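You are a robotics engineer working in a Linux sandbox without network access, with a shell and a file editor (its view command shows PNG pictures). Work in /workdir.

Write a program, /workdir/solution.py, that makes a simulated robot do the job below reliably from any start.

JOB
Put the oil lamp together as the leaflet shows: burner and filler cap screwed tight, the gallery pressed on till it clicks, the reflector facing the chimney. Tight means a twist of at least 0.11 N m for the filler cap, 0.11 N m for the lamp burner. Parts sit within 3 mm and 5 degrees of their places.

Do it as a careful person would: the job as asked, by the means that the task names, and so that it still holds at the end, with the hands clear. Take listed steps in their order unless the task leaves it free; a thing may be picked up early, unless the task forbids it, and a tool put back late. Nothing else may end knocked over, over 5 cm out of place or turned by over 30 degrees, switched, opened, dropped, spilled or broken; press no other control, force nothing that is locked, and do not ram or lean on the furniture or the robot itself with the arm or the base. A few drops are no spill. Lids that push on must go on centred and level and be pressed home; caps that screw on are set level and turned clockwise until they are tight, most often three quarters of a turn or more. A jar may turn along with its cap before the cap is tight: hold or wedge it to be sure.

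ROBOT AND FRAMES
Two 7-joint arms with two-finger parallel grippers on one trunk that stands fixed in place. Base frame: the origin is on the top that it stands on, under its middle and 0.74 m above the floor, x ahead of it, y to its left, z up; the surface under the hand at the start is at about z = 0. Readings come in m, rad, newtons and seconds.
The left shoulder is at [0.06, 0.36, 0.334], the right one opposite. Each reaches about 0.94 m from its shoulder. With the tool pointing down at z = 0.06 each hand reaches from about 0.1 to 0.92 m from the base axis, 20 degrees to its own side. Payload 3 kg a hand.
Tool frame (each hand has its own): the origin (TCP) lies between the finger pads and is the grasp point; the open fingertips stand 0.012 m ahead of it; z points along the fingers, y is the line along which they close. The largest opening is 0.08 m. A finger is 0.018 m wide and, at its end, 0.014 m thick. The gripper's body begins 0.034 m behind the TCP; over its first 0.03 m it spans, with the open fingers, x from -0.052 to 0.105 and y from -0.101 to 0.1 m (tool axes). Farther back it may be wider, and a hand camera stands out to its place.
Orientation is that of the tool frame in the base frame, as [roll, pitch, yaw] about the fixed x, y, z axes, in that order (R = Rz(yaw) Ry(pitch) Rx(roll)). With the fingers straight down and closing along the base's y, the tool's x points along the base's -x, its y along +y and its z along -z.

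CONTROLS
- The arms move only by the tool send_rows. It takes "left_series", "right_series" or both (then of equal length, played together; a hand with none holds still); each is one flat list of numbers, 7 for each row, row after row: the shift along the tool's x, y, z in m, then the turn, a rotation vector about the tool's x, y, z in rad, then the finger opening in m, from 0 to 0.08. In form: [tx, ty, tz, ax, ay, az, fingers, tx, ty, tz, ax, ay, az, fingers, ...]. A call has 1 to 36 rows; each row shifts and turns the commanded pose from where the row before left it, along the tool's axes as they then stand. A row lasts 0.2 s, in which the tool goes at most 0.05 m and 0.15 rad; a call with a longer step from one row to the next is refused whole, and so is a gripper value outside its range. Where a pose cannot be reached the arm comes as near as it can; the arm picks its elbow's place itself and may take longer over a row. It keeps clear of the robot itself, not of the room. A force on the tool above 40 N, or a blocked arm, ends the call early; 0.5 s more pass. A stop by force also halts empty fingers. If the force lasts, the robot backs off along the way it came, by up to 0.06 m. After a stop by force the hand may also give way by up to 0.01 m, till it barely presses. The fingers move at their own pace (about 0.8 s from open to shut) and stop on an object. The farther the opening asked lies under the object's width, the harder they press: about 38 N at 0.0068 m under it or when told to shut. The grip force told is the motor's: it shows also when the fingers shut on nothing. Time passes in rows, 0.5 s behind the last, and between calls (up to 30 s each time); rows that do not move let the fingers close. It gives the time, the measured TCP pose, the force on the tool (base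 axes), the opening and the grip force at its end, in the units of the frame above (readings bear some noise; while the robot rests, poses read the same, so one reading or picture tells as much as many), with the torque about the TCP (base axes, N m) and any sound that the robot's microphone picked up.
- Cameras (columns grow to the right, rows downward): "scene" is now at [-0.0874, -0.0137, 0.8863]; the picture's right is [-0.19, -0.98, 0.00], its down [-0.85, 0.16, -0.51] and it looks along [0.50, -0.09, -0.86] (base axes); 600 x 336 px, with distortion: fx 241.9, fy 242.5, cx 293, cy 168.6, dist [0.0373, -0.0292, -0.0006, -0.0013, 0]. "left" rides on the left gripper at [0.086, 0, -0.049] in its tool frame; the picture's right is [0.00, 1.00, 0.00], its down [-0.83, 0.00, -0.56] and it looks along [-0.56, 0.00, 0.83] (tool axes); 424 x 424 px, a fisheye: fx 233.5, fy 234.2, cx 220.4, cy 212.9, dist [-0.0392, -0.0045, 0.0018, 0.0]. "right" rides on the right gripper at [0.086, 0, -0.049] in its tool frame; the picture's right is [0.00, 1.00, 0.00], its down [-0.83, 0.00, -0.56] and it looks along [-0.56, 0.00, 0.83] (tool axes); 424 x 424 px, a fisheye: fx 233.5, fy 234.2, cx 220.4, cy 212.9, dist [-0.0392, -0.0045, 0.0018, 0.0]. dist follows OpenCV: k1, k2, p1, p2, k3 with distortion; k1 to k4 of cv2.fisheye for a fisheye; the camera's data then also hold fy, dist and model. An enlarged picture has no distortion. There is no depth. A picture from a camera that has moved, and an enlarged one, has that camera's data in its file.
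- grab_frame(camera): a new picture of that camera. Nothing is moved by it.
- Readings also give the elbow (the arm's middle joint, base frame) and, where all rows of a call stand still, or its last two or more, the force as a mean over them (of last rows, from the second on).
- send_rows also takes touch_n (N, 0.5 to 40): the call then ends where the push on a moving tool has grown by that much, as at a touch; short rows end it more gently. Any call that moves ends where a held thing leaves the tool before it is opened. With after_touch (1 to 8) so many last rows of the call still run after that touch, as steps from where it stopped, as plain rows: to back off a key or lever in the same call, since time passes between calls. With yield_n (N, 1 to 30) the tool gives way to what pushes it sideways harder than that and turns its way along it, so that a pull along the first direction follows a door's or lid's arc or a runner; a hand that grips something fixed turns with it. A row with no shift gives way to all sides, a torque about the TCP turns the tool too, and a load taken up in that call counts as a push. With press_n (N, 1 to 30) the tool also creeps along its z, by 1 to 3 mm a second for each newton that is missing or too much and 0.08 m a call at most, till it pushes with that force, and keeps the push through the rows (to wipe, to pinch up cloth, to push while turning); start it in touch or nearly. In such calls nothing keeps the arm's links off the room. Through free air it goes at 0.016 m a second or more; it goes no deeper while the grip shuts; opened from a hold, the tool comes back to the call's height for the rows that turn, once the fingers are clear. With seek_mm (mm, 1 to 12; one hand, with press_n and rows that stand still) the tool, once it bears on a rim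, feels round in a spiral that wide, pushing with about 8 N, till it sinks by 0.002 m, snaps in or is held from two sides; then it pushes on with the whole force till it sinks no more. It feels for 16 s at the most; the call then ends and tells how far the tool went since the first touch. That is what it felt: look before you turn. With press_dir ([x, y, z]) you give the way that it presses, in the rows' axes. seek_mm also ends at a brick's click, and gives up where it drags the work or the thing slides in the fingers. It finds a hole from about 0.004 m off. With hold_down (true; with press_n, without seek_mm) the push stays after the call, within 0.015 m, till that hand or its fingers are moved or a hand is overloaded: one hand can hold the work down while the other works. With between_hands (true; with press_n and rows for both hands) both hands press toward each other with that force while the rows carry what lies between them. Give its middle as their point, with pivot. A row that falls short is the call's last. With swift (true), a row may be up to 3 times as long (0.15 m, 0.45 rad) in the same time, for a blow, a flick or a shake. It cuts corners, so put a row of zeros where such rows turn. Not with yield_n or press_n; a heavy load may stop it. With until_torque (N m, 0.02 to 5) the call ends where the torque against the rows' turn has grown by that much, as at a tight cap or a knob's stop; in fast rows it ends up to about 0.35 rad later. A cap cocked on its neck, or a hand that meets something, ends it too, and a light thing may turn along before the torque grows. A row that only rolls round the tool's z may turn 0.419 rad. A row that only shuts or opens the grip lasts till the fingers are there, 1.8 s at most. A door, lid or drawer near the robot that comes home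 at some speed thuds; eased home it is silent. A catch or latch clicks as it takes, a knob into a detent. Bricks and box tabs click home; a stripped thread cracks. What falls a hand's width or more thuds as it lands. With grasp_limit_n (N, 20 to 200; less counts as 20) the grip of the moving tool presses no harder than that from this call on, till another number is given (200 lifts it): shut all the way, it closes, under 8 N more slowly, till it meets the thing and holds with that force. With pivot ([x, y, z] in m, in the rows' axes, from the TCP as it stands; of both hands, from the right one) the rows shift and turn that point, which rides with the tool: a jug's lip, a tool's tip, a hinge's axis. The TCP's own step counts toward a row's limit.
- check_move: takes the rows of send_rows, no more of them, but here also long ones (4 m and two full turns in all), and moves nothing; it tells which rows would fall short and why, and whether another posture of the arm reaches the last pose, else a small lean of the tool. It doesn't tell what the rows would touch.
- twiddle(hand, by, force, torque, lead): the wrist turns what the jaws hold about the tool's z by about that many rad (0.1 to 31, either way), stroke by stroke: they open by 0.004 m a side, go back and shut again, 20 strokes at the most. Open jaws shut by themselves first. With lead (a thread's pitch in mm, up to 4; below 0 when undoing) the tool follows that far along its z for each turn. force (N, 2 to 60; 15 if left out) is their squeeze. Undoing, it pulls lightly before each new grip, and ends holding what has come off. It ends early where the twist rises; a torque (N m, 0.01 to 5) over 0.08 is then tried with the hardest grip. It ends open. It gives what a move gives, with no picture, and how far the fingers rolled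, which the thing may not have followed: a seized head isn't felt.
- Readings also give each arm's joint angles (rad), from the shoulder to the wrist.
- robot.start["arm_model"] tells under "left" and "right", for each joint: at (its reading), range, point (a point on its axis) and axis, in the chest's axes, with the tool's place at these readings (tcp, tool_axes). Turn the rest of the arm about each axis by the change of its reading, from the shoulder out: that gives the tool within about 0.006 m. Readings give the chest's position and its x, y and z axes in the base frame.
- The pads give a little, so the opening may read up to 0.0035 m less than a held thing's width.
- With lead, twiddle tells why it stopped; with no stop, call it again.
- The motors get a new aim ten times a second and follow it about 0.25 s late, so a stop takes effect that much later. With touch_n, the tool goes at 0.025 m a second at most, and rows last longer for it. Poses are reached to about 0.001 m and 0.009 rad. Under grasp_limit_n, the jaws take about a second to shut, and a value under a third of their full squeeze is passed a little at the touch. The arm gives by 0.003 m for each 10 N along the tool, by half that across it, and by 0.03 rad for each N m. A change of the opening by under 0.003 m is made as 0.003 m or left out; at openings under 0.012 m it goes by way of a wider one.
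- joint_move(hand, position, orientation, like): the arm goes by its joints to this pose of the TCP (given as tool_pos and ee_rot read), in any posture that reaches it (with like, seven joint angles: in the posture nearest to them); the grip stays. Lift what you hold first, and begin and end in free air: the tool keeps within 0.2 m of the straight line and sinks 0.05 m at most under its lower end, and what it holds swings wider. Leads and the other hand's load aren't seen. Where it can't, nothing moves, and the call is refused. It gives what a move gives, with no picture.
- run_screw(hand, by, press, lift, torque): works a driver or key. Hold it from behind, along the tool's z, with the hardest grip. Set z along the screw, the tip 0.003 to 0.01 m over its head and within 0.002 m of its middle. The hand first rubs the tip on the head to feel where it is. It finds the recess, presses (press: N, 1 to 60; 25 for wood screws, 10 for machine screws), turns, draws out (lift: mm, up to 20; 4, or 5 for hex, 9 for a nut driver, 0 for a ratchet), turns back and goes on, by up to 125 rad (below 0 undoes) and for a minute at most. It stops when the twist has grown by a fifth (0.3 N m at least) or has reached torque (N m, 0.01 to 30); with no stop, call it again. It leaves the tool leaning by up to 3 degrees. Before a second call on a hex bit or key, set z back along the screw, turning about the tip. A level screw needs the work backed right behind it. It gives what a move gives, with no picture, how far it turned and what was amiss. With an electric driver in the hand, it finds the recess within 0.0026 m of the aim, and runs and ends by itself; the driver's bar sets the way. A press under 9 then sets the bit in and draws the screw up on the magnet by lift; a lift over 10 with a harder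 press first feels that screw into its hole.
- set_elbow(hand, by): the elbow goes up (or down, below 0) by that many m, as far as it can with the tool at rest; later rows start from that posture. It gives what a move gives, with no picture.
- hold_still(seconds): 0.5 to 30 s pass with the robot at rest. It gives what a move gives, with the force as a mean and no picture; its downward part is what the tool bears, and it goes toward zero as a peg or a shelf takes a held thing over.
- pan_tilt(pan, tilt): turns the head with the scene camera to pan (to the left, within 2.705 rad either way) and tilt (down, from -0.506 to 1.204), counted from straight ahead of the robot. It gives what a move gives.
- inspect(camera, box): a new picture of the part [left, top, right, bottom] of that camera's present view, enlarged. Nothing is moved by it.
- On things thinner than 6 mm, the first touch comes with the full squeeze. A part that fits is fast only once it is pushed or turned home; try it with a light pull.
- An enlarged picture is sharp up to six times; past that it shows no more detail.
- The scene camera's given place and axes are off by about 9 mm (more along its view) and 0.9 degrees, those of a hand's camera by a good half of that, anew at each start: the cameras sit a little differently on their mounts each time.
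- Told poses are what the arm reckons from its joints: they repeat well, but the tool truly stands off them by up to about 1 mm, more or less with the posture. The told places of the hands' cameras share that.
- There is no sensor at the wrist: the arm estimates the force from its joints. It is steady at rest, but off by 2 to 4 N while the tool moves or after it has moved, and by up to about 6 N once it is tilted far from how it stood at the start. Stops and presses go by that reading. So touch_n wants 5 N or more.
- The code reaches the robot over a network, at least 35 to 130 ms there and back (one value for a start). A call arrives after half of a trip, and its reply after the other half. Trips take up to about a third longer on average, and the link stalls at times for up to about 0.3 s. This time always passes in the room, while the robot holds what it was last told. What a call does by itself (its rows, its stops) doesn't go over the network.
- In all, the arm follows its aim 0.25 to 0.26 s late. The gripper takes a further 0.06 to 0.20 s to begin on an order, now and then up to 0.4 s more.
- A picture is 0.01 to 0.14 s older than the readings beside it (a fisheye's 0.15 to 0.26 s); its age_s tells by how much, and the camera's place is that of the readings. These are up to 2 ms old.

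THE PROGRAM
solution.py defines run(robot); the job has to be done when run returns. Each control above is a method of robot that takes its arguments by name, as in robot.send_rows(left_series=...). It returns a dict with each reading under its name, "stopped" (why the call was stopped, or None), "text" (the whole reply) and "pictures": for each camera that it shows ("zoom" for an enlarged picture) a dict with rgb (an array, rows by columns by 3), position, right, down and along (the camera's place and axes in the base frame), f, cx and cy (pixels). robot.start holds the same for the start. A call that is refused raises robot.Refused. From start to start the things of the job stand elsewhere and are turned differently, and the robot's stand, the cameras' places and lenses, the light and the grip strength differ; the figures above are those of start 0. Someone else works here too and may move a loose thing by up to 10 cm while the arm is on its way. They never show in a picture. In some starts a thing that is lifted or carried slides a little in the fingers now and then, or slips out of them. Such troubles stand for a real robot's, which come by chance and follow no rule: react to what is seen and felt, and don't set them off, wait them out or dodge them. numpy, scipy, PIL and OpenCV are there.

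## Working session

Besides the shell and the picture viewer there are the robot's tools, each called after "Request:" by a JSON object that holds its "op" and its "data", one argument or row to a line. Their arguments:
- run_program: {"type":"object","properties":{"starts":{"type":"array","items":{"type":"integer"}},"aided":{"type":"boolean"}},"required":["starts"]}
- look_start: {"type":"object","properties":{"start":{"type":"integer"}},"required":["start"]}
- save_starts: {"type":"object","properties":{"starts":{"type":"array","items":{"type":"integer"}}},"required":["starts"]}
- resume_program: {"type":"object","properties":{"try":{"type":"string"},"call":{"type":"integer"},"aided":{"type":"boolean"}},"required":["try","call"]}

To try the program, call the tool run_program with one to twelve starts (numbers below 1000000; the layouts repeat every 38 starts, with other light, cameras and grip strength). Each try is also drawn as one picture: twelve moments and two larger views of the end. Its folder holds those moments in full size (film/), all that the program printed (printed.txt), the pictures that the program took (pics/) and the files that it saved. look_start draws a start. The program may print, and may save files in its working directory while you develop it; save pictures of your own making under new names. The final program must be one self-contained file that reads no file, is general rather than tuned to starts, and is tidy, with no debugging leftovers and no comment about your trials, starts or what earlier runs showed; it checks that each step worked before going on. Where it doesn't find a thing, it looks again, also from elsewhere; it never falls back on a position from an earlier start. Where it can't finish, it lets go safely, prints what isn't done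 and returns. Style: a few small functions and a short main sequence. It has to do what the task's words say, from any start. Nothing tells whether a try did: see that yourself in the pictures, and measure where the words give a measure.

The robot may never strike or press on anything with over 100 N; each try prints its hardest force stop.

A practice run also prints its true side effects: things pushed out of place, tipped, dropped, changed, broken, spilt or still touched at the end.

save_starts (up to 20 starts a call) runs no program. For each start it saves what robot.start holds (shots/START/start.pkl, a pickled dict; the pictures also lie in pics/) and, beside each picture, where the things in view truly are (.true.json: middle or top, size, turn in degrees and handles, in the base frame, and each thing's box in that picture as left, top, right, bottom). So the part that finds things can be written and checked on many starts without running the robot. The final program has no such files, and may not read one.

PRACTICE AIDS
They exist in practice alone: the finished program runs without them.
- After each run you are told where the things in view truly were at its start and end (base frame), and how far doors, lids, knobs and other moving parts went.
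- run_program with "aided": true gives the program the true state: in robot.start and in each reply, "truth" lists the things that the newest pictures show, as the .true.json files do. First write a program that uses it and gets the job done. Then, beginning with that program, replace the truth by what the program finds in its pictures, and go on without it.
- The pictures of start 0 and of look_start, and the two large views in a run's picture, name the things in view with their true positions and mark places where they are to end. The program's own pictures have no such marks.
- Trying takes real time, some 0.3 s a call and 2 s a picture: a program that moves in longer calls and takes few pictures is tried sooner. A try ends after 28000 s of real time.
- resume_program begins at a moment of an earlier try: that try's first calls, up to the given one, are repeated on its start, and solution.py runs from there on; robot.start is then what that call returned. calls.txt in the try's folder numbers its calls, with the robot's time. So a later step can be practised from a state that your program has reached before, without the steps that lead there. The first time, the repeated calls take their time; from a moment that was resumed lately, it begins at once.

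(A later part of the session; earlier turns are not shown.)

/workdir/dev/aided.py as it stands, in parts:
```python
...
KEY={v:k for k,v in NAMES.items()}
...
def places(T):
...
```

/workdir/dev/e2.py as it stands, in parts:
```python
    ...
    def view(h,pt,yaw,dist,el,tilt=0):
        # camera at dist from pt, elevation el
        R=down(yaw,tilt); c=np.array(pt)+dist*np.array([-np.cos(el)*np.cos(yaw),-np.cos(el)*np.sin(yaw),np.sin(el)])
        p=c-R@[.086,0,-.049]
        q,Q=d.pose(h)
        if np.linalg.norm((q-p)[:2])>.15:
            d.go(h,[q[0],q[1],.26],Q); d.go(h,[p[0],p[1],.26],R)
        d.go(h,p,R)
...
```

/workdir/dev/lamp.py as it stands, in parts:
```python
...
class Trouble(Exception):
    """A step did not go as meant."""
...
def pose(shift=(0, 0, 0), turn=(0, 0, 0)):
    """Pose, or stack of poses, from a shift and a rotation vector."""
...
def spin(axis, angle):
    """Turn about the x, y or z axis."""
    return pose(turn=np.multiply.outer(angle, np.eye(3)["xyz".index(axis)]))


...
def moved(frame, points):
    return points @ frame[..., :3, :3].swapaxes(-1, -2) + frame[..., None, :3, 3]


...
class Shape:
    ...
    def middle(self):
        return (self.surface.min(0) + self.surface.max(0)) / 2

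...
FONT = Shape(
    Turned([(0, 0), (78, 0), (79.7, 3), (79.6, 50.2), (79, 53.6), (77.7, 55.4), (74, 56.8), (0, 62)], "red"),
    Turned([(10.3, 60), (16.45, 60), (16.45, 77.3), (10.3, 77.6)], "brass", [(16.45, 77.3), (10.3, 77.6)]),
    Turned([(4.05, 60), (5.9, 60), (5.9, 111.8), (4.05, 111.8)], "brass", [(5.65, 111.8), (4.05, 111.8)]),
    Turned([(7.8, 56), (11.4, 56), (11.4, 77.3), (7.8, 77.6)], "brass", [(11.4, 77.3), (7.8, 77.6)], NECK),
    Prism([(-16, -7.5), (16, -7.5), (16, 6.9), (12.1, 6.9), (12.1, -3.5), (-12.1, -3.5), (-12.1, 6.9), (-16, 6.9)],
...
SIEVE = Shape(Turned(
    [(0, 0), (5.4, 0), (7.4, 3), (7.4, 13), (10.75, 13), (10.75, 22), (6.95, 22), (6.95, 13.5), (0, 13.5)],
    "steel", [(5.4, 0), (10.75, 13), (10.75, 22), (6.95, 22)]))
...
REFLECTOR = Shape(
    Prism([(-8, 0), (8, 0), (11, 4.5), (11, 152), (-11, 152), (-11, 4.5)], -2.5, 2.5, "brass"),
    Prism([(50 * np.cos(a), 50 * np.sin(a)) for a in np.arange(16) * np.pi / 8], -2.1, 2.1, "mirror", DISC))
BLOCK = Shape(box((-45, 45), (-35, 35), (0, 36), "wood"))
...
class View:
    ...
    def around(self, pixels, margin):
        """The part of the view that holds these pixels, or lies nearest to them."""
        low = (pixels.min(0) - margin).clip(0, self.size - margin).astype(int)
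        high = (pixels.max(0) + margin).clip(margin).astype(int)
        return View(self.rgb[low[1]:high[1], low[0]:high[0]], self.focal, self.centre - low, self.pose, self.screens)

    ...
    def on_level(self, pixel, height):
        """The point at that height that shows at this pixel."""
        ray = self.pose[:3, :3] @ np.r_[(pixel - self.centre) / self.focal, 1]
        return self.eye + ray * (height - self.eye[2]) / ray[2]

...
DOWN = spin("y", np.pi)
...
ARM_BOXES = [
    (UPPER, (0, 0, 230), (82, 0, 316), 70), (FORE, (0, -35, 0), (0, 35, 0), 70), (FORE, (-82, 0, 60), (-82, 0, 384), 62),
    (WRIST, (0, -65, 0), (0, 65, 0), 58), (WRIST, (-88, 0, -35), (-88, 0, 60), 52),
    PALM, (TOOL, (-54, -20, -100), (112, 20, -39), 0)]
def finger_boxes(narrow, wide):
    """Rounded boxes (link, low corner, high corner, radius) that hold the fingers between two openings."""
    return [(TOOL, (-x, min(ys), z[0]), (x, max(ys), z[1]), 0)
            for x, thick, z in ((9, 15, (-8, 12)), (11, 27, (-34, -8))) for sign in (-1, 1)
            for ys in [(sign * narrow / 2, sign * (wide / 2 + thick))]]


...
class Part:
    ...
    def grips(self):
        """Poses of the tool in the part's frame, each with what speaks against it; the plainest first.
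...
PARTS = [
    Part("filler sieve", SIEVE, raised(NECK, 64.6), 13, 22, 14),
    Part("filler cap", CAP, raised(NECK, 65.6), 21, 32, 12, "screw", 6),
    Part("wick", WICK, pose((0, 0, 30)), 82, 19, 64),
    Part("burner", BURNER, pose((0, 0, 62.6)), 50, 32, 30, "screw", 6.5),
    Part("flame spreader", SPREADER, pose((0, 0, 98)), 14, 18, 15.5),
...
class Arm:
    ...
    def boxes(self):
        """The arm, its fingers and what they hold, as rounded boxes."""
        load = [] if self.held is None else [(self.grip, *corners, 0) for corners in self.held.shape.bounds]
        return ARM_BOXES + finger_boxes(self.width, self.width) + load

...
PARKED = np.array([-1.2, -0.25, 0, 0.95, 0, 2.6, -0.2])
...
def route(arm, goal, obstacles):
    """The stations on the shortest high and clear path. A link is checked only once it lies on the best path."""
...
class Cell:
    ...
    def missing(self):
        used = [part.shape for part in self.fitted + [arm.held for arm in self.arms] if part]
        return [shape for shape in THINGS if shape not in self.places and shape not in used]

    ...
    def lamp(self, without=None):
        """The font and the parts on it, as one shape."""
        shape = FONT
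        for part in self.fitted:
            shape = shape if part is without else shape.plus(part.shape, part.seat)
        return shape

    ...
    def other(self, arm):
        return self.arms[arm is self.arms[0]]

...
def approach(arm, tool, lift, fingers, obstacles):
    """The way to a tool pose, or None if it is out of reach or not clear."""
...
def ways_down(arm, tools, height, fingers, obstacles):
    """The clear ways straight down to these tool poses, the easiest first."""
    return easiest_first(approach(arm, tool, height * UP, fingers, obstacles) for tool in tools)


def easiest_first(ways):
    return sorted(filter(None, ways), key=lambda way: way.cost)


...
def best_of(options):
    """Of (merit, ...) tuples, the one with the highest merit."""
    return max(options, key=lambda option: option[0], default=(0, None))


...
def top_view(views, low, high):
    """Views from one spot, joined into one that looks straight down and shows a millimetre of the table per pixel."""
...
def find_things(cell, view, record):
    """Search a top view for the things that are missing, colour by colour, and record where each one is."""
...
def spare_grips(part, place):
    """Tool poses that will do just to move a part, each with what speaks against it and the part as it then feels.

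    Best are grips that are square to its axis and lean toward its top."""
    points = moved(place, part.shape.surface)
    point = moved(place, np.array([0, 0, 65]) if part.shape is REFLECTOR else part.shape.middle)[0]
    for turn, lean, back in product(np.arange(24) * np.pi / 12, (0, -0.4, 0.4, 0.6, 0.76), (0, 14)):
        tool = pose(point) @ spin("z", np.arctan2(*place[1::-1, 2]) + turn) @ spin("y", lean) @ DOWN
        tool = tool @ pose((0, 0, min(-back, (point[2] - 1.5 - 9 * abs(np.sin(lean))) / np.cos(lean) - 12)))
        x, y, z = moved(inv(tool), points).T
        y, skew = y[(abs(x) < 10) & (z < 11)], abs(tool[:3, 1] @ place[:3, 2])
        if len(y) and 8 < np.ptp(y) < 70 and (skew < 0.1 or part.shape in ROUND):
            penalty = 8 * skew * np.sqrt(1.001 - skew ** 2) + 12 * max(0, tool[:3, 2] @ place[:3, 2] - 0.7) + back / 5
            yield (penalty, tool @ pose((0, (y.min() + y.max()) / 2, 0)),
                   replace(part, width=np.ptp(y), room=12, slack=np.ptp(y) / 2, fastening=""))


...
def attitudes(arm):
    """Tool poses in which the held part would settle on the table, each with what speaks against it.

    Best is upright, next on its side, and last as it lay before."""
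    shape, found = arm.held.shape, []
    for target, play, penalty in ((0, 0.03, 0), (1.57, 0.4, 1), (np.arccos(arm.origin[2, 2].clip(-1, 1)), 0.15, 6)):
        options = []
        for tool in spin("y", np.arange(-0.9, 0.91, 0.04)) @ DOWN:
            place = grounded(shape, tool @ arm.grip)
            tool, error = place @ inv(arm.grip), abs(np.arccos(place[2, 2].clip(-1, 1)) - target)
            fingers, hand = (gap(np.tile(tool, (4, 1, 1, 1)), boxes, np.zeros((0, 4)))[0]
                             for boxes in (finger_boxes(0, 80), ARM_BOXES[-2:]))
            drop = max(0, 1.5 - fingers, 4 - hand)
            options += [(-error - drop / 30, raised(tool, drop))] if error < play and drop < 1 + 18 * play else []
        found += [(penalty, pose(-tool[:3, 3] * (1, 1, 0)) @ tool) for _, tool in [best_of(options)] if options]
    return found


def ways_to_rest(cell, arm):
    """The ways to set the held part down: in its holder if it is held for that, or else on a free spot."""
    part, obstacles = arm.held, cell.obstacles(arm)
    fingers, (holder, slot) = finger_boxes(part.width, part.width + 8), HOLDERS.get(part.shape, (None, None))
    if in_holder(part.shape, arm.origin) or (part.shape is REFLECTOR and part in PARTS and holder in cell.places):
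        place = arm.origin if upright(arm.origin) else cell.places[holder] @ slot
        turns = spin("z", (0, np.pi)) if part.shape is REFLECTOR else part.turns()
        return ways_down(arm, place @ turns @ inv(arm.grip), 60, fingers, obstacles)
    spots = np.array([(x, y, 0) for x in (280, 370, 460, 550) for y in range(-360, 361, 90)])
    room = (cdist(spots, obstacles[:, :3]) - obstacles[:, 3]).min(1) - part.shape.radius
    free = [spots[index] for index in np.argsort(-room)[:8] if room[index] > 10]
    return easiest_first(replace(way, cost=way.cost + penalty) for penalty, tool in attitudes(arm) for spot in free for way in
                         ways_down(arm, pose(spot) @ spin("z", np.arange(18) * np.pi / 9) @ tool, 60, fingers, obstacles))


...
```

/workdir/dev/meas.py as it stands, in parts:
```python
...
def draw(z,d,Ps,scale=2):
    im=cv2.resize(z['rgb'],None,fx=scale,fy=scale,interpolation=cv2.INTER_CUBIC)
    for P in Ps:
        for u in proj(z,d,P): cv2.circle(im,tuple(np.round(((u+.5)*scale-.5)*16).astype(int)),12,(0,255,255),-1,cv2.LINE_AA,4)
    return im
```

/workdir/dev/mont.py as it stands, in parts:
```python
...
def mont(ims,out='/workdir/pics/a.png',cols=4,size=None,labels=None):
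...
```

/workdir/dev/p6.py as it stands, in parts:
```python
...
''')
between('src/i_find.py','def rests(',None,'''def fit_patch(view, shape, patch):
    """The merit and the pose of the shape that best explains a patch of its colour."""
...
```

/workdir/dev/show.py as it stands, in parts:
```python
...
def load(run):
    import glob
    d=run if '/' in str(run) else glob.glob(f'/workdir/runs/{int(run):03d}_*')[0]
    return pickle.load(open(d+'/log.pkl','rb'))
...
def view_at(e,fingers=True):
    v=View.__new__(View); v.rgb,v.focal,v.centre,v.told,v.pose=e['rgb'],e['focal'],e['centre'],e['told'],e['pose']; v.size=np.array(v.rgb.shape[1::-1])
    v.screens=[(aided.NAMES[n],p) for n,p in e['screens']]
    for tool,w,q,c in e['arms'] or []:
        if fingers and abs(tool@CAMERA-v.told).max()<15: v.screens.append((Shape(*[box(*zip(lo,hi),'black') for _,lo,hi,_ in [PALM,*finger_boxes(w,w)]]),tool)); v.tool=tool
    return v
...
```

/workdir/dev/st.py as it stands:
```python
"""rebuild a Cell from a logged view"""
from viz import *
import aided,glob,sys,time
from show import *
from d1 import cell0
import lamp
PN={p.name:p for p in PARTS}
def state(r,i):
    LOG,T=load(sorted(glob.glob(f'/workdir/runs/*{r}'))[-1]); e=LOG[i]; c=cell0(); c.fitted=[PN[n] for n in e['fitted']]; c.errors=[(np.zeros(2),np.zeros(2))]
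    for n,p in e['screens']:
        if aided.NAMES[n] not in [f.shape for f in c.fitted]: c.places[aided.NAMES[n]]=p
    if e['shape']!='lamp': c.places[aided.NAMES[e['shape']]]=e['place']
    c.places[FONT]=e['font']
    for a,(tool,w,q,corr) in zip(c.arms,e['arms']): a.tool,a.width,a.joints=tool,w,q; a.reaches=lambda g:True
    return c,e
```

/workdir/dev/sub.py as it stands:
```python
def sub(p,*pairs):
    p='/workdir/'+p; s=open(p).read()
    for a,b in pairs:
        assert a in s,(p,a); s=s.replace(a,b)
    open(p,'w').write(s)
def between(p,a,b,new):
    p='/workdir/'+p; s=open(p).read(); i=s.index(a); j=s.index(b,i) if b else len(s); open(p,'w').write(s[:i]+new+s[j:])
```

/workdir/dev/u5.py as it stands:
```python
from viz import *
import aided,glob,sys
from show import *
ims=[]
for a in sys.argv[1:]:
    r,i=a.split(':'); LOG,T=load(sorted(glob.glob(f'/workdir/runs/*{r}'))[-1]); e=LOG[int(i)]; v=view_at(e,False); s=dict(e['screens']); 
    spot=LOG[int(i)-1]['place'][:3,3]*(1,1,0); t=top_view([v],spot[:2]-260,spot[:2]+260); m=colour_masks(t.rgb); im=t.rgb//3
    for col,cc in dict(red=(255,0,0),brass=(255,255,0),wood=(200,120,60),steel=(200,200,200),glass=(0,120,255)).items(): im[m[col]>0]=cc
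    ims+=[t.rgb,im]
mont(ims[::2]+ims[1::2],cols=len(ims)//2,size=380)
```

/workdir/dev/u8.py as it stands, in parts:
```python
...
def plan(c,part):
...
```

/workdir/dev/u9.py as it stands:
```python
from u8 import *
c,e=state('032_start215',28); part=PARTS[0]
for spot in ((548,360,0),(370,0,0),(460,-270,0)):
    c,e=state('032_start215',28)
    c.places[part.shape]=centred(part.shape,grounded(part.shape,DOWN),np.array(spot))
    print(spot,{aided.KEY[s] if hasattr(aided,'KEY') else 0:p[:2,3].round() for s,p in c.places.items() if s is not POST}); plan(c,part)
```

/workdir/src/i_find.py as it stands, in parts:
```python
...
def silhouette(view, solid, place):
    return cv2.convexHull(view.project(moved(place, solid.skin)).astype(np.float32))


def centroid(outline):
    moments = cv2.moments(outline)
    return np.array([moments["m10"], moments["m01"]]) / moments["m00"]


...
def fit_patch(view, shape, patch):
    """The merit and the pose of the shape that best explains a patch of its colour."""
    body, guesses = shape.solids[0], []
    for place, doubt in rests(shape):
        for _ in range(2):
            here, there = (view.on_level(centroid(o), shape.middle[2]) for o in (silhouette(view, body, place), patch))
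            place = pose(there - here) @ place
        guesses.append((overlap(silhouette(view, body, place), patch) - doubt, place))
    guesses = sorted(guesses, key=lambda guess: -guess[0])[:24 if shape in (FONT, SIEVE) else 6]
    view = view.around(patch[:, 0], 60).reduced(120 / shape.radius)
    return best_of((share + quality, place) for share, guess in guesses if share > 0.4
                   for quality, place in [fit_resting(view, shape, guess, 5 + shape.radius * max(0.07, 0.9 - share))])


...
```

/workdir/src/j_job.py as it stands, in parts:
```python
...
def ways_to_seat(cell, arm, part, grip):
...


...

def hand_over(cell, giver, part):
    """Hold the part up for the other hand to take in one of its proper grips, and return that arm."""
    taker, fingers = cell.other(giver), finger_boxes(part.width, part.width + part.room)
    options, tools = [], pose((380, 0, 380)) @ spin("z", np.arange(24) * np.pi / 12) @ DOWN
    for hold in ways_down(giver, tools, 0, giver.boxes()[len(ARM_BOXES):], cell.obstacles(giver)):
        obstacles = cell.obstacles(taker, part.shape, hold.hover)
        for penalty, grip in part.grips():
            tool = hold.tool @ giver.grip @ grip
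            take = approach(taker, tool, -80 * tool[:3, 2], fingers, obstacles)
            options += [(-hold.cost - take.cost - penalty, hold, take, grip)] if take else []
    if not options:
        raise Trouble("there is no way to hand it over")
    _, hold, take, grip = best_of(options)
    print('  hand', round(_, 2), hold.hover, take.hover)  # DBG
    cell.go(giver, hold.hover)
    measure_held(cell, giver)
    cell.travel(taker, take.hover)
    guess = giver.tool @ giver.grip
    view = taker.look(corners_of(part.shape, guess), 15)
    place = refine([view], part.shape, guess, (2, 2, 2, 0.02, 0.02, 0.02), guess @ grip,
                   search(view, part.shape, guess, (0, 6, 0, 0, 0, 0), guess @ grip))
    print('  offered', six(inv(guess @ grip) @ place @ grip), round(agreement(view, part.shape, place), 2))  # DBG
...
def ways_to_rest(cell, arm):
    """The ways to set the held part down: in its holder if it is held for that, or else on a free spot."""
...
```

```bash
cd /workdir/dev; cat > /tmp/e.py <<'E'
from sub import *
sub('src/j_job.py',("12 * max(0, tool[:3, 2] @ place[:3, 2] - 0.7)","25 * max(0, tool[:3, 2] @ place[:3, 2] - 0.73)"),
("(1.57, 0.4, 1)","(1.57, 0.6, 1)"),("drop < 1 + 18 * play","drop < 1 + 15 * play"),
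("""    free = [spots[index] for index in np.argsort(-room)[:8] if room[index] > 10]
    return easiest_first(replace(way, cost=way.cost + penalty) for penalty, tool in attitudes(arm) for spot in free for way in
                         ways_down(arm, pose(spot) @ spin("z", np.arange(18) * np.pi / 9) @ tool, 60, fingers, obstacles))
""","""    ways = []
    for (penalty, tool), index in product(attitudes(arm), np.argsort(-room)[:min(8, sum(room > 10))]):
        tools = pose(spots[index]) @ spin("z", np.arange(18) * np.pi / 9) @ tool
        ways += [replace(way, cost=way.cost + penalty + 60 / room[index]) for way in ways_down(arm, tools, 60, fingers, obstacles)]
    return easiest_first(ways)
"""))
E
PYTHONPATH=.:$PYTHONPATH python3 /tmp/e.py; python3 build.py; time python3 u9.py | cut -c1-150
cat > v1.py <<'E'
"""fallen reflector: detection from logged hand views"""
from st import *
import lamp
ims=[]
for r,i in (('032_start213',244),('032_start215',166),('032_start217',116),('032_start220',177)):
    LOG,T=load(glob.glob(f'/workdir/runs/{r}')[0]); e=LOG[i]; v=view_at(e,False)
    c,_=state(r,i-1); spot=c.places.pop(REFLECTOR)[:3,3]*(1,1,0); c.lost[REFLECTOR]=pose(spot); c.lost[BLOCK]=c.places.pop(BLOCK)
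    t=top_view([v],spot[:2]-260,spot[:2]+260); got={}
    lamp.found_hook=lambda view,sh,p,m,free: print('   ',aided.KEY[sh],p[:3,3].round(),p[:3,2],round(m,2)) if sh in (REFLECTOR,BLOCK) else 0
    t0=time.time(); find_things(c,t,c.measured); print(r,[aided.KEY[s] for s in c.missing()],round(time.time()-t0))
    ims.append(draw(t,[(s,c.places[s]) for s in (REFLECTOR,BLOCK) if s in c.places]))
mont(ims,cols=4,size=480)
E
cat viz.py show.py | head -80
```

```text
unused [] undefined [] lines 1659 long [137, 749, 784, 801, 828, 862, 1310, 1506]
(548, 360, 0) {'lamp leaflet': array([ 660., -181.]), 'oil lamp font': array([209., -39.]), 'lamp parts rack': array([472., 125.]), 'slotted block': a
  spare left 1.8 tilt 0.76 w 21 skew 0.0 [ 0.  0. 60.] 2
  put 171 True 3.3 [555. 365.  18.] [-0.72 -0.6  -0.34] 6
(370, 0, 0) {'lamp leaflet': array([ 660., -181.]), 'oil lamp font': array([209., -39.]), 'lamp parts rack': array([472., 125.]), 'slotted block': arr
  spare right 7.2 tilt 0.4 w 21 skew 0.0 [ 0.  0. 60.] 5
  put 57 False 7.2 [372. 361.  22.] [-0.02 -0.01 -1.  ] 6
(460, -270, 0) {'lamp leaflet': array([ 660., -181.]), 'oil lamp font': array([209., -39.]), 'lamp parts rack': array([472., 125.]), 'slotted block': 
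  spare right 3.6 tilt 0.6 w 21 skew 0.0 [ 0.  0. 60.] 3
  put 80 True 3.1 [369. 353.  20.] [ 0.15  0.86 -0.49] 6
import numpy as np,cv2,pickle
import lamp as L
from mont import mont
np.set_printoptions(precision=2,suppress=True,linewidth=170)
def overlay(view,items,scale=1.5,cols=((0,255,255),(255,0,255),(255,255,0),(255,255,255))):
    im=cv2.resize(view.rgb,None,fx=scale,fy=scale,interpolation=cv2.INTER_CUBIC)
    for k,(shape,T) in enumerate(items):
        P,_=view.edges(shape,T,5)
        for u in view.project(L.moved(T,P)): cv2.circle(im,tuple(np.round(((u+.5)*scale-.5)*16).astype(int).tolist()),10,cols[k%4],-1,cv2.LINE_AA,4)
    return im
def six(T): return np.r_[T[:3,3],L.rotation_vector(T)*1e3]
def calT(d): return L.pose(d[:3],d[3:]*1e-3)
from viz import *
import aided,sys
from lamp import *
def load(run):
    import glob
    d=run if '/' in str(run) else glob.glob(f'/workdir/runs/{int(run):03d}_*')[0]
    return pickle.load(open(d+'/log.pkl','rb'))
def shape_of(e):
    if e['shape']!='lamp': return aided.NAMES[e['shape']]
    sh=FONT
    for p in PARTS:
        if p.name in e['fitted']: sh=sh.plus(p.shape,p.seat)
    return sh
def view_at(e,fingers=True):
    v=View.__new__(View); v.rgb,v.focal,v.centre,v.told,v.pose=e['rgb'],e['focal'],e['centre'],e['told'],e['pose']; v.size=np.array(v.rgb.shape[1::-1])
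    v.screens=[(aided.NAMES[n],p) for n,p in e['screens']]
    for tool,w,q,c in e['arms'] or []:
        if fingers and abs(tool@CAMERA-v.told).max()<15: v.screens.append((Shape(*[box(*zip(lo,hi),'black') for _,lo,hi,_ in [PALM,*finger_boxes(w,w)]]),tool)); v.tool=tool
    return v
if __name__=='__main__':
    LOG,T=load(sys.argv[1])
    if len(sys.argv)<3: print(' '.join(f"{i}:{e['tag']}/{e['shape'].split()[-1]}@{e['n']}" for i,e in enumerate(LOG))); sys.exit()
    idx=list(eval(sys.argv[2])); sc=float(sys.argv[4]) if len(sys.argv)>4 else 1
    mont([overlay(view_at(LOG[i]),[(shape_of(LOG[i]),LOG[i]['place'])] if LOG[i]['place'] is not None and len(sys.argv)<6 else [],sc) for i in idx],cols=int(sys.argv[3]) if len(sys.argv)>3 else 4,labels=[f"{i} {LOG[i]['tag']}" for i in idx])
real	0m18.708s
user	0m18.815s
sys	0m0.093s
```

```bash
cd /workdir/dev; sed -i 's/ims.append(draw(t,\(.*\)))$/ims.append(overlay(t,\1,1))/' v1.py; tail -3 v1.py; time python3 v1.py; cat mont.py
```

```text
    t0=time.time(); find_things(c,t,c.measured); print(r,[aided.KEY[s] for s in c.missing()],round(time.time()-t0))
    ims.append(overlay(t,[(s,c.places[s]) for s in (REFLECTOR,BLOCK) if s in c.places],1))
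mont(ims,cols=4,size=480)
    slotted block [ 392. -311.    0.] [0. 0. 1.] 1.71
    lamp reflector [ 393. -311.    4.] [0.03 0.01 1.  ] 0.3
import cv2,numpy as np,pickle,sys
def mont(ims,out='/workdir/pics/a.png',cols=4,size=None,labels=None):
    H=size or max(i.shape[0] for i in ims); L=[]
    for j,i in enumerate(ims):
        i=np.ascontiguousarray(i)
        i=cv2.resize(i,(int(round(i.shape[1]*H/i.shape[0])),H),interpolation=cv2.INTER_CUBIC if H>i.shape[0] else cv2.INTER_AREA)
        if labels: cv2.putText(i,str(labels[j]),(4,16),0,.5,(255,255,0),1,cv2.LINE_AA)
        L.append(i)
    W=max(i.shape[1] for i in L); L=[np.pad(i,((0,0),(0,W-i.shape[1]),(0,0))) for i in L]
    while len(L)%cols: L.append(L[0]*0)
    cv2.imwrite(out,np.vstack([np.hstack(L[i:i+cols]) for i in range(0,len(L),cols)])[...,::-1])
if __name__=='__main__':
    L=pickle.load(open(sys.argv[1]+'/log.pkl','rb'))
    idx=eval(sys.argv[2]) if len(sys.argv)>2 else range(len(L))
    mont([L[i]['rgb'] for i in idx],cols=int(sys.argv[3]) if len(sys.argv)>3 else 4,size=int(sys.argv[4]) if len(sys.argv)>4 else None,labels=[f"{i} {L[i].get('tag')}" for i in idx])Traceback (most recent call last):
  File "/workdir/dev/v1.py", line 10, in <module>
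    t0=time.time(); find_things(c,t,c.measured); print(r,[aided.KEY[s] for s in c.missing()],round(time.time()-t0))
                    ~~~~~~~~~~~^^^^^^^^^^^^^^^^
  File "/workdir/dev/lamp.py", line 1268, in find_things
    found_hook(view, shape, place, merit, merit > 0.85 and patches[index] is not None and shape not in cell.places)  # DBG
    ~~~~~~~~~~^^^^^^^^^^^^^^^^^^^^^^^^^^^^^^^^^^^^^^^^^^^^^^^^^^^^^^^^^^^^^^^^^^^^^^^^^^^^^^^^^^^^^^^^^^^^^^^^^^^^^
  File "/workdir/dev/v1.py", line 9, in <lambda>
    lamp.found_hook=lambda view,sh,p,m,free: print('   ',aided.KEY[sh],p[:3,3].round(),p[:3,2],round(m,2)) if sh in (REFLECTOR,BLOCK) else 0
                                                                       ~^^^^^^
TypeError: 'NoneType' object is not subscriptable

real	0m1.237s
user	0m1.105s
sys	0m0.336s
```

View /workdir/pics/a.png

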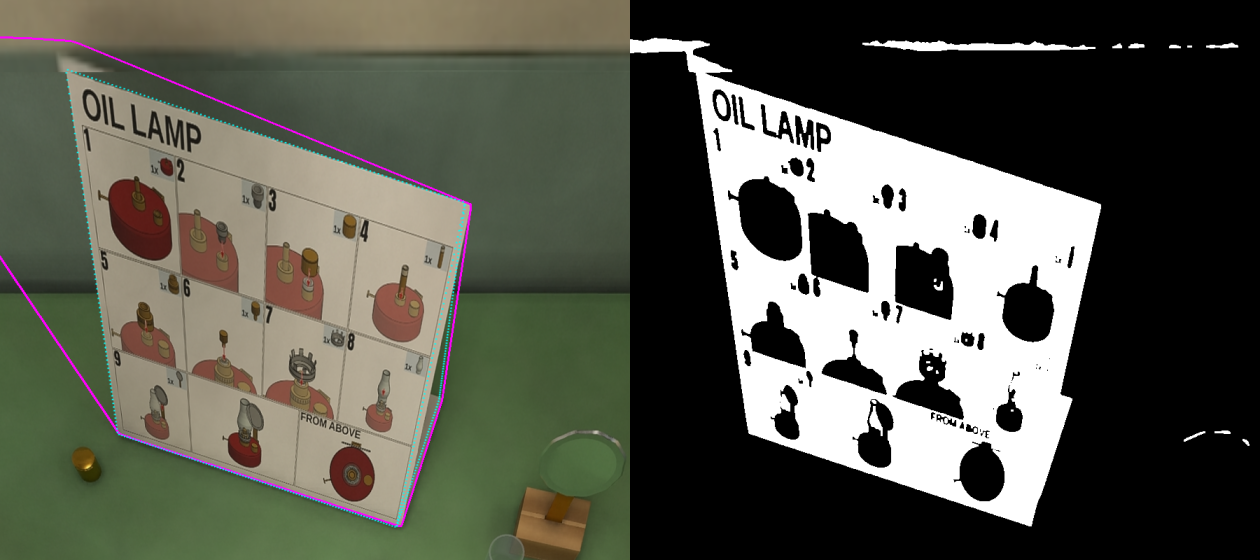

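```bash
cd /workdir/dev; sed -i 's/if sh in (REFLECTOR,BLOCK) else 0/if sh in (REFLECTOR,BLOCK) and p is not None else 0/' v1.py; time python3 v1.py
```

```text
    slotted block [ 392. -311.    0.] [0. 0. 1.] 1.71
    lamp reflector [ 393. -311.    4.] [0.03 0.01 1.  ] 0.3
032_start213 ['lamp reflector'] 1
    slotted block [ 307. -274.   -0.] [0. 0. 1.] 1.71
    lamp reflector [ 308. -274.    4.] [ 0.03 -0.01  1.  ] 0.23
    lamp reflector [ 399. -324.   34.] [-0.87  0.46 -0.2 ] 1.25
032_start215 [] 1
    slotted block [ 364. -355.    0.] [0. 0. 1.] 1.75
    lamp reflector [ 365. -355.    4.] [0.02 0.01 1.  ] 0.22
032_start217 ['lamp reflector', 'lamp burner'] 1
    slotted block [ 341. -257.    0.] [0. 0. 1.] 1.72
    lamp reflector [ 342. -257.    4.] [-0. -0.  1.] 0.18
032_start220 ['lamp reflector'] 1
real	0m3.478s
user	0m3.137s
sys	0m0.312s
```

View /workdir/pics/a.png

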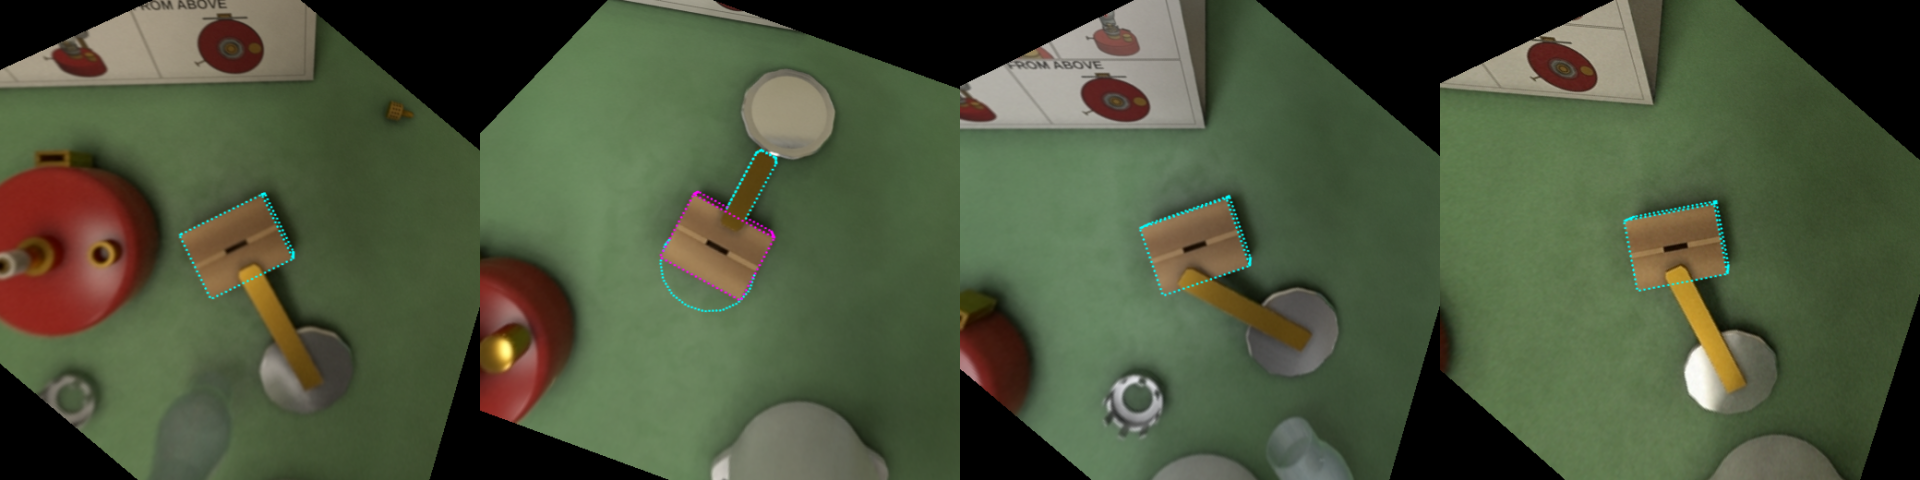

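```bash
cd /workdir/dev; python3 u5.py 032_start213:244 032_start215:166 032_start217:116 032_start220:177
```

```text
(no output)
```

View /workdir/pics/a.png

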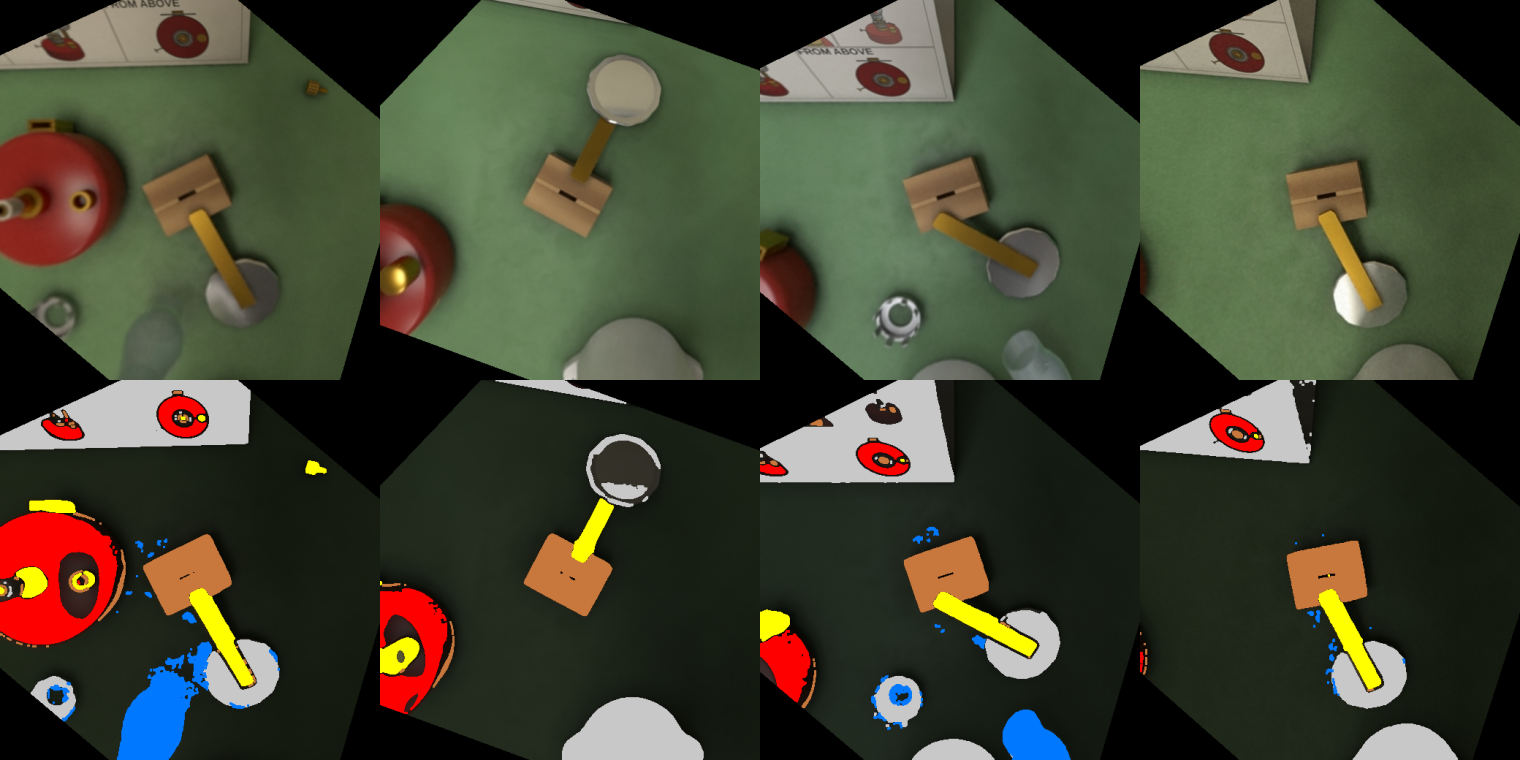

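```bash
cd /workdir/dev; cat > /tmp/e.py <<'E'
from sub import *
sub('src/i_find.py',("""        for _ in range(2):
            here, there = (view.on_level(centroid(o), shape.middle[2]) for o in (silhouette(view, body, place), patch))
""","""        level = moved(place, shape.middle)[0, 2]
        for _ in range(2):
            here, there = (view.on_level(centroid(outline), level) for outline in (silhouette(view, body, place), patch))
"""),("[:24 if shape in (FONT, SIEVE) else 6]","[:24 if shape in (FONT, SIEVE, REFLECTOR) else 6]"),
("view.around(patch[:, 0], 60)","view.around(patch[:, 0], 130 if shape is REFLECTOR else 60)"))
E
PYTHONPATH=.:$PYTHONPATH python3 /tmp/e.py; python3 build.py; time python3 v1.py
```

```text
unused [] undefined [] lines 1660 long [137, 749, 784, 801, 828, 862, 1311, 1507]
    slotted block [ 392. -311.    0.] [0. 0. 1.] 1.71
    lamp reflector [ 393. -311.    4.] [0.03 0.01 1.  ] 0.3
    lamp reflector [ 375. -322.   43.] [-0.87 -0.45 -0.2 ] 1.52
032_start213 [] 3
    slotted block [ 307. -274.   -0.] [0. 0. 1.] 1.71
    lamp reflector [ 308. -274.    4.] [ 0.03 -0.01  1.  ] 0.23
    lamp reflector [ 325. -285.   34.] [ 0.87 -0.45 -0.2 ] 1.3
032_start215 [] 2
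    slotted block [ 364. -355.    0.] [0. 0. 1.] 1.75
    lamp reflector [ 365. -355.    4.] [0.02 0.01 1.  ] 0.22
    lamp reflector [ 328. -333.    7.] [-0.44 -0.9   0.  ] 1.58
032_start217 ['lamp burner'] 3
    slotted block [ 341. -257.    0.] [0. 0. 1.] 1.72
    lamp reflector [ 342. -257.    4.] [-0. -0.  1.] 0.18
    lamp reflector [ 321. -243.    7.] [-0.87 -0.49  0.  ] 1.55
032_start220 [] 2
real	0m10.399s
user	0m10.403s
sys	0m0.212s
```

View /workdir/pics/a.png

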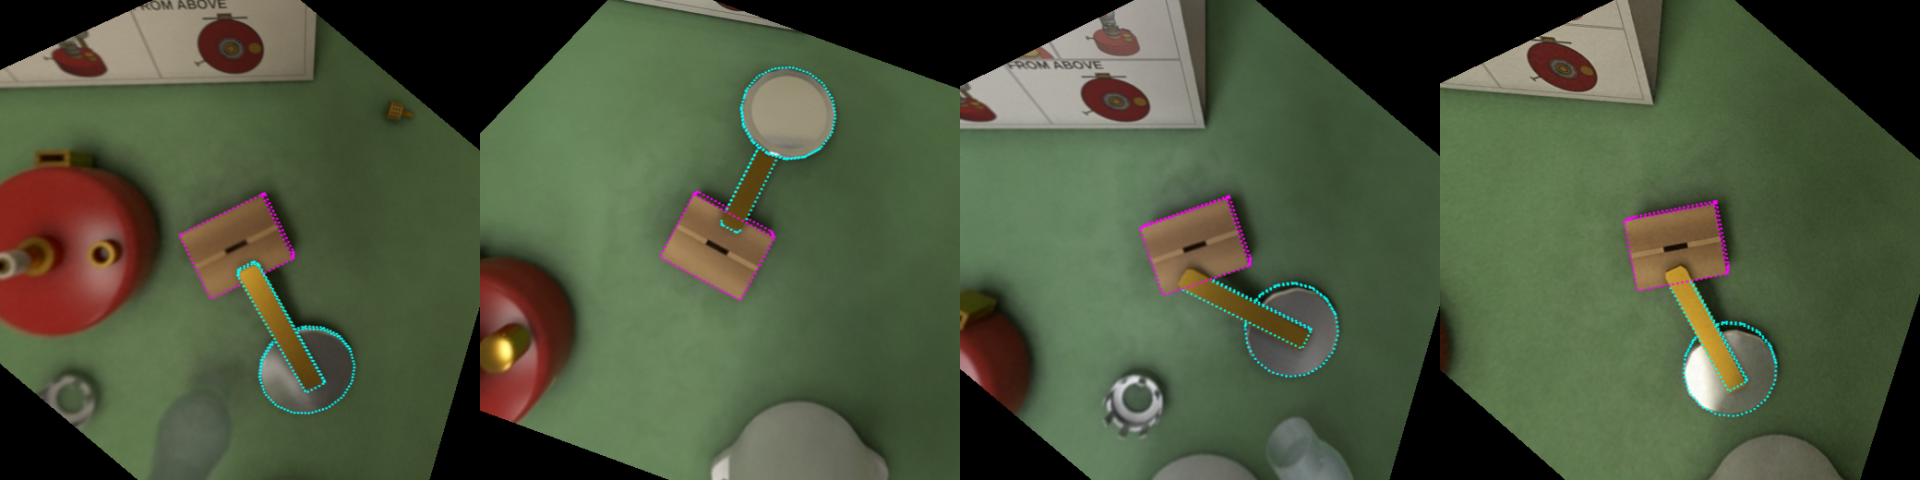

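```bash
cd /workdir/dev; cat > /tmp/e.py <<'E'
from sub import *
between('src/j_job.py','def hand_over','    print(\'  hand\'','''def choose_hand_over(cell, giver, part):
    """The way to hold the part up, the other hand's way to it, and the proper grip in which that hand takes it."""
    taker, fingers = cell.other(giver), finger_boxes(part.width, part.width + part.room)
    options, tools = [], pose((380, 0, 380)) @ spin("z", np.arange(24) * np.pi / 12) @ DOWN
    for hold in ways_down(giver, tools, 0, giver.boxes()[len(ARM_BOXES):], cell.obstacles(giver)):
        obstacles = cell.obstacles(taker, part.shape, hold.hover)
        for penalty, grip in part.grips():
            tool = hold.tool @ giver.grip @ grip
            take = approach(taker, tool, -80 * tool[:3, 2], fingers, obstacles)
            options += [(-hold.cost - take.cost - penalty, hold, take, grip)] if take else []
    if not options:
        raise Trouble("there is no way to hand it over")
    return best_of(options)[1:]


def hand_over(cell, giver, part):
    """Pass the part to the other hand, and return that arm."""
    hold, take, grip = choose_hand_over(cell, giver, part)
    taker = take.arm
''')
sub('src/j_job.py',("print('  hand', round(_, 2), hold.hover","print('  hand', round(hold.cost, 2), round(take.cost, 2), hold.hover"))
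E
PYTHONPATH=.:$PYTHONPATH python3 /tmp/e.py; python3 build.py
cat > v2.py <<'E'
from u8 import *
for r,i in (('032_start213',244),('032_start215',166),('032_start217',116),('032_start220',177)):
    LOG,T=load(glob.glob(f'/workdir/runs/{r}')[0]); e=LOG[i]; v=view_at(e,False)
    c,_=state(r,i-1); spot=c.places.pop(REFLECTOR)[:3,3]*(1,1,0); c.lost[REFLECTOR]=pose(spot); c.lost[BLOCK]=c.places.pop(BLOCK)
    lamp.found_hook=lambda *a:0
    find_things(c,top_view([v],spot[:2]-260,spot[:2]+260),c.measured); p=c.places[REFLECTOR]; print(r,p[:3,3].round(),p[:3,1])
    a=plan(c,PARTS[-1])
    if a is None: continue
    t=time.time()
    try: hold,take,grip=choose_hand_over(c,a,PARTS[-1])
    except Trouble as x: print(x); continue
    print('  grip',inv(a.grip)[:3,3].round(),'hand',round(hold.cost,1),round(take.cost,1),hold.hover,take.hover,grip[:3,2],grip[:3,0],round(time.time()-t))
    a.joints=hold.hover; b=take.arm; b.joints=PARKED; b.width=80
    t=time.time(); print('  route',len(route(b,take.hover,c.obstacles(b,other=hold.hover))),round(time.time()-t))
    b.held,b.grip,a.held=PARTS[-1],inv(grip),None
    w=ways_to_seat(c,b,PARTS[-1],grip); print('  seat',[round(x.cost,1) for x in w])
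    if not w: print('  rest',[round(x.cost,1) for x in (setattr(b,'origin',p) or ways_to_rest(c,b))])
E
time python3 v2.py
```

```text
unused [] undefined [] lines 1666 long [137, 749, 784, 801, 828, 862, 1311, 1513]
032_start213 [ 375. -322.   43.] [-0.18 -0.09  0.98]
  spare left 3.8 tilt 0.4 w 22 skew 0.0 [ 0.  0. 60.] 0
  grip [-0. 12. 57.] hand 0.1 0.9 [ 0.84 -0.23  0.    2.2   0.    1.17 -2.56] [-0.06  0.41  0.1   2.29  1.46  1.98 -0.6 ] [ 0.78  0.   -0.62] [-0.62  0.   -0.78] 1
  route 2 0
  seat [np.float64(1.5)]
032_start215 [ 325. -285.   34.] [-0.18  0.09 -0.98]
  spare left 0.4 tilt 0.0 w 22 skew 0.0 [ 0.  0. 60.] 0
  grip [-0.  0. 65.] hand 0.1 0.8 [ 0.68 -0.23  0.16  2.2   0.04  1.17  0.55] [-0.2   0.35  0.28  2.03  1.25  1.95 -0.67] [-0.68  0.   -0.73] [ 0.73 -0.   -0.68] 1
  route 2 0
  seat [np.float64(2.1)]
032_start217 [ 328. -333.    7.] [0. 0. 1.]
   there is no clear way to grip it 0
032_start220 [ 321. -243.    7.] [0. 0. 1.]
  spare left 1.5 tilt 0.0 w 22 skew 0.0 [ 0.  0. 60.] 0
  grip [ 0.  7. 65.] hand 0.1 0.7 [ 0.68 -0.23  0.16  2.2   0.04  1.17  0.55] [ 0.19  0.27 -0.14  2.01  1.25  1.97 -0.78] [ 0.68  0.   -0.73] [-0.73  0.   -0.68] 1
  route 1 0
  seat [np.float64(1.8)]
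real	0m14.163s
user	0m14.165s
sys	0m0.204s
```

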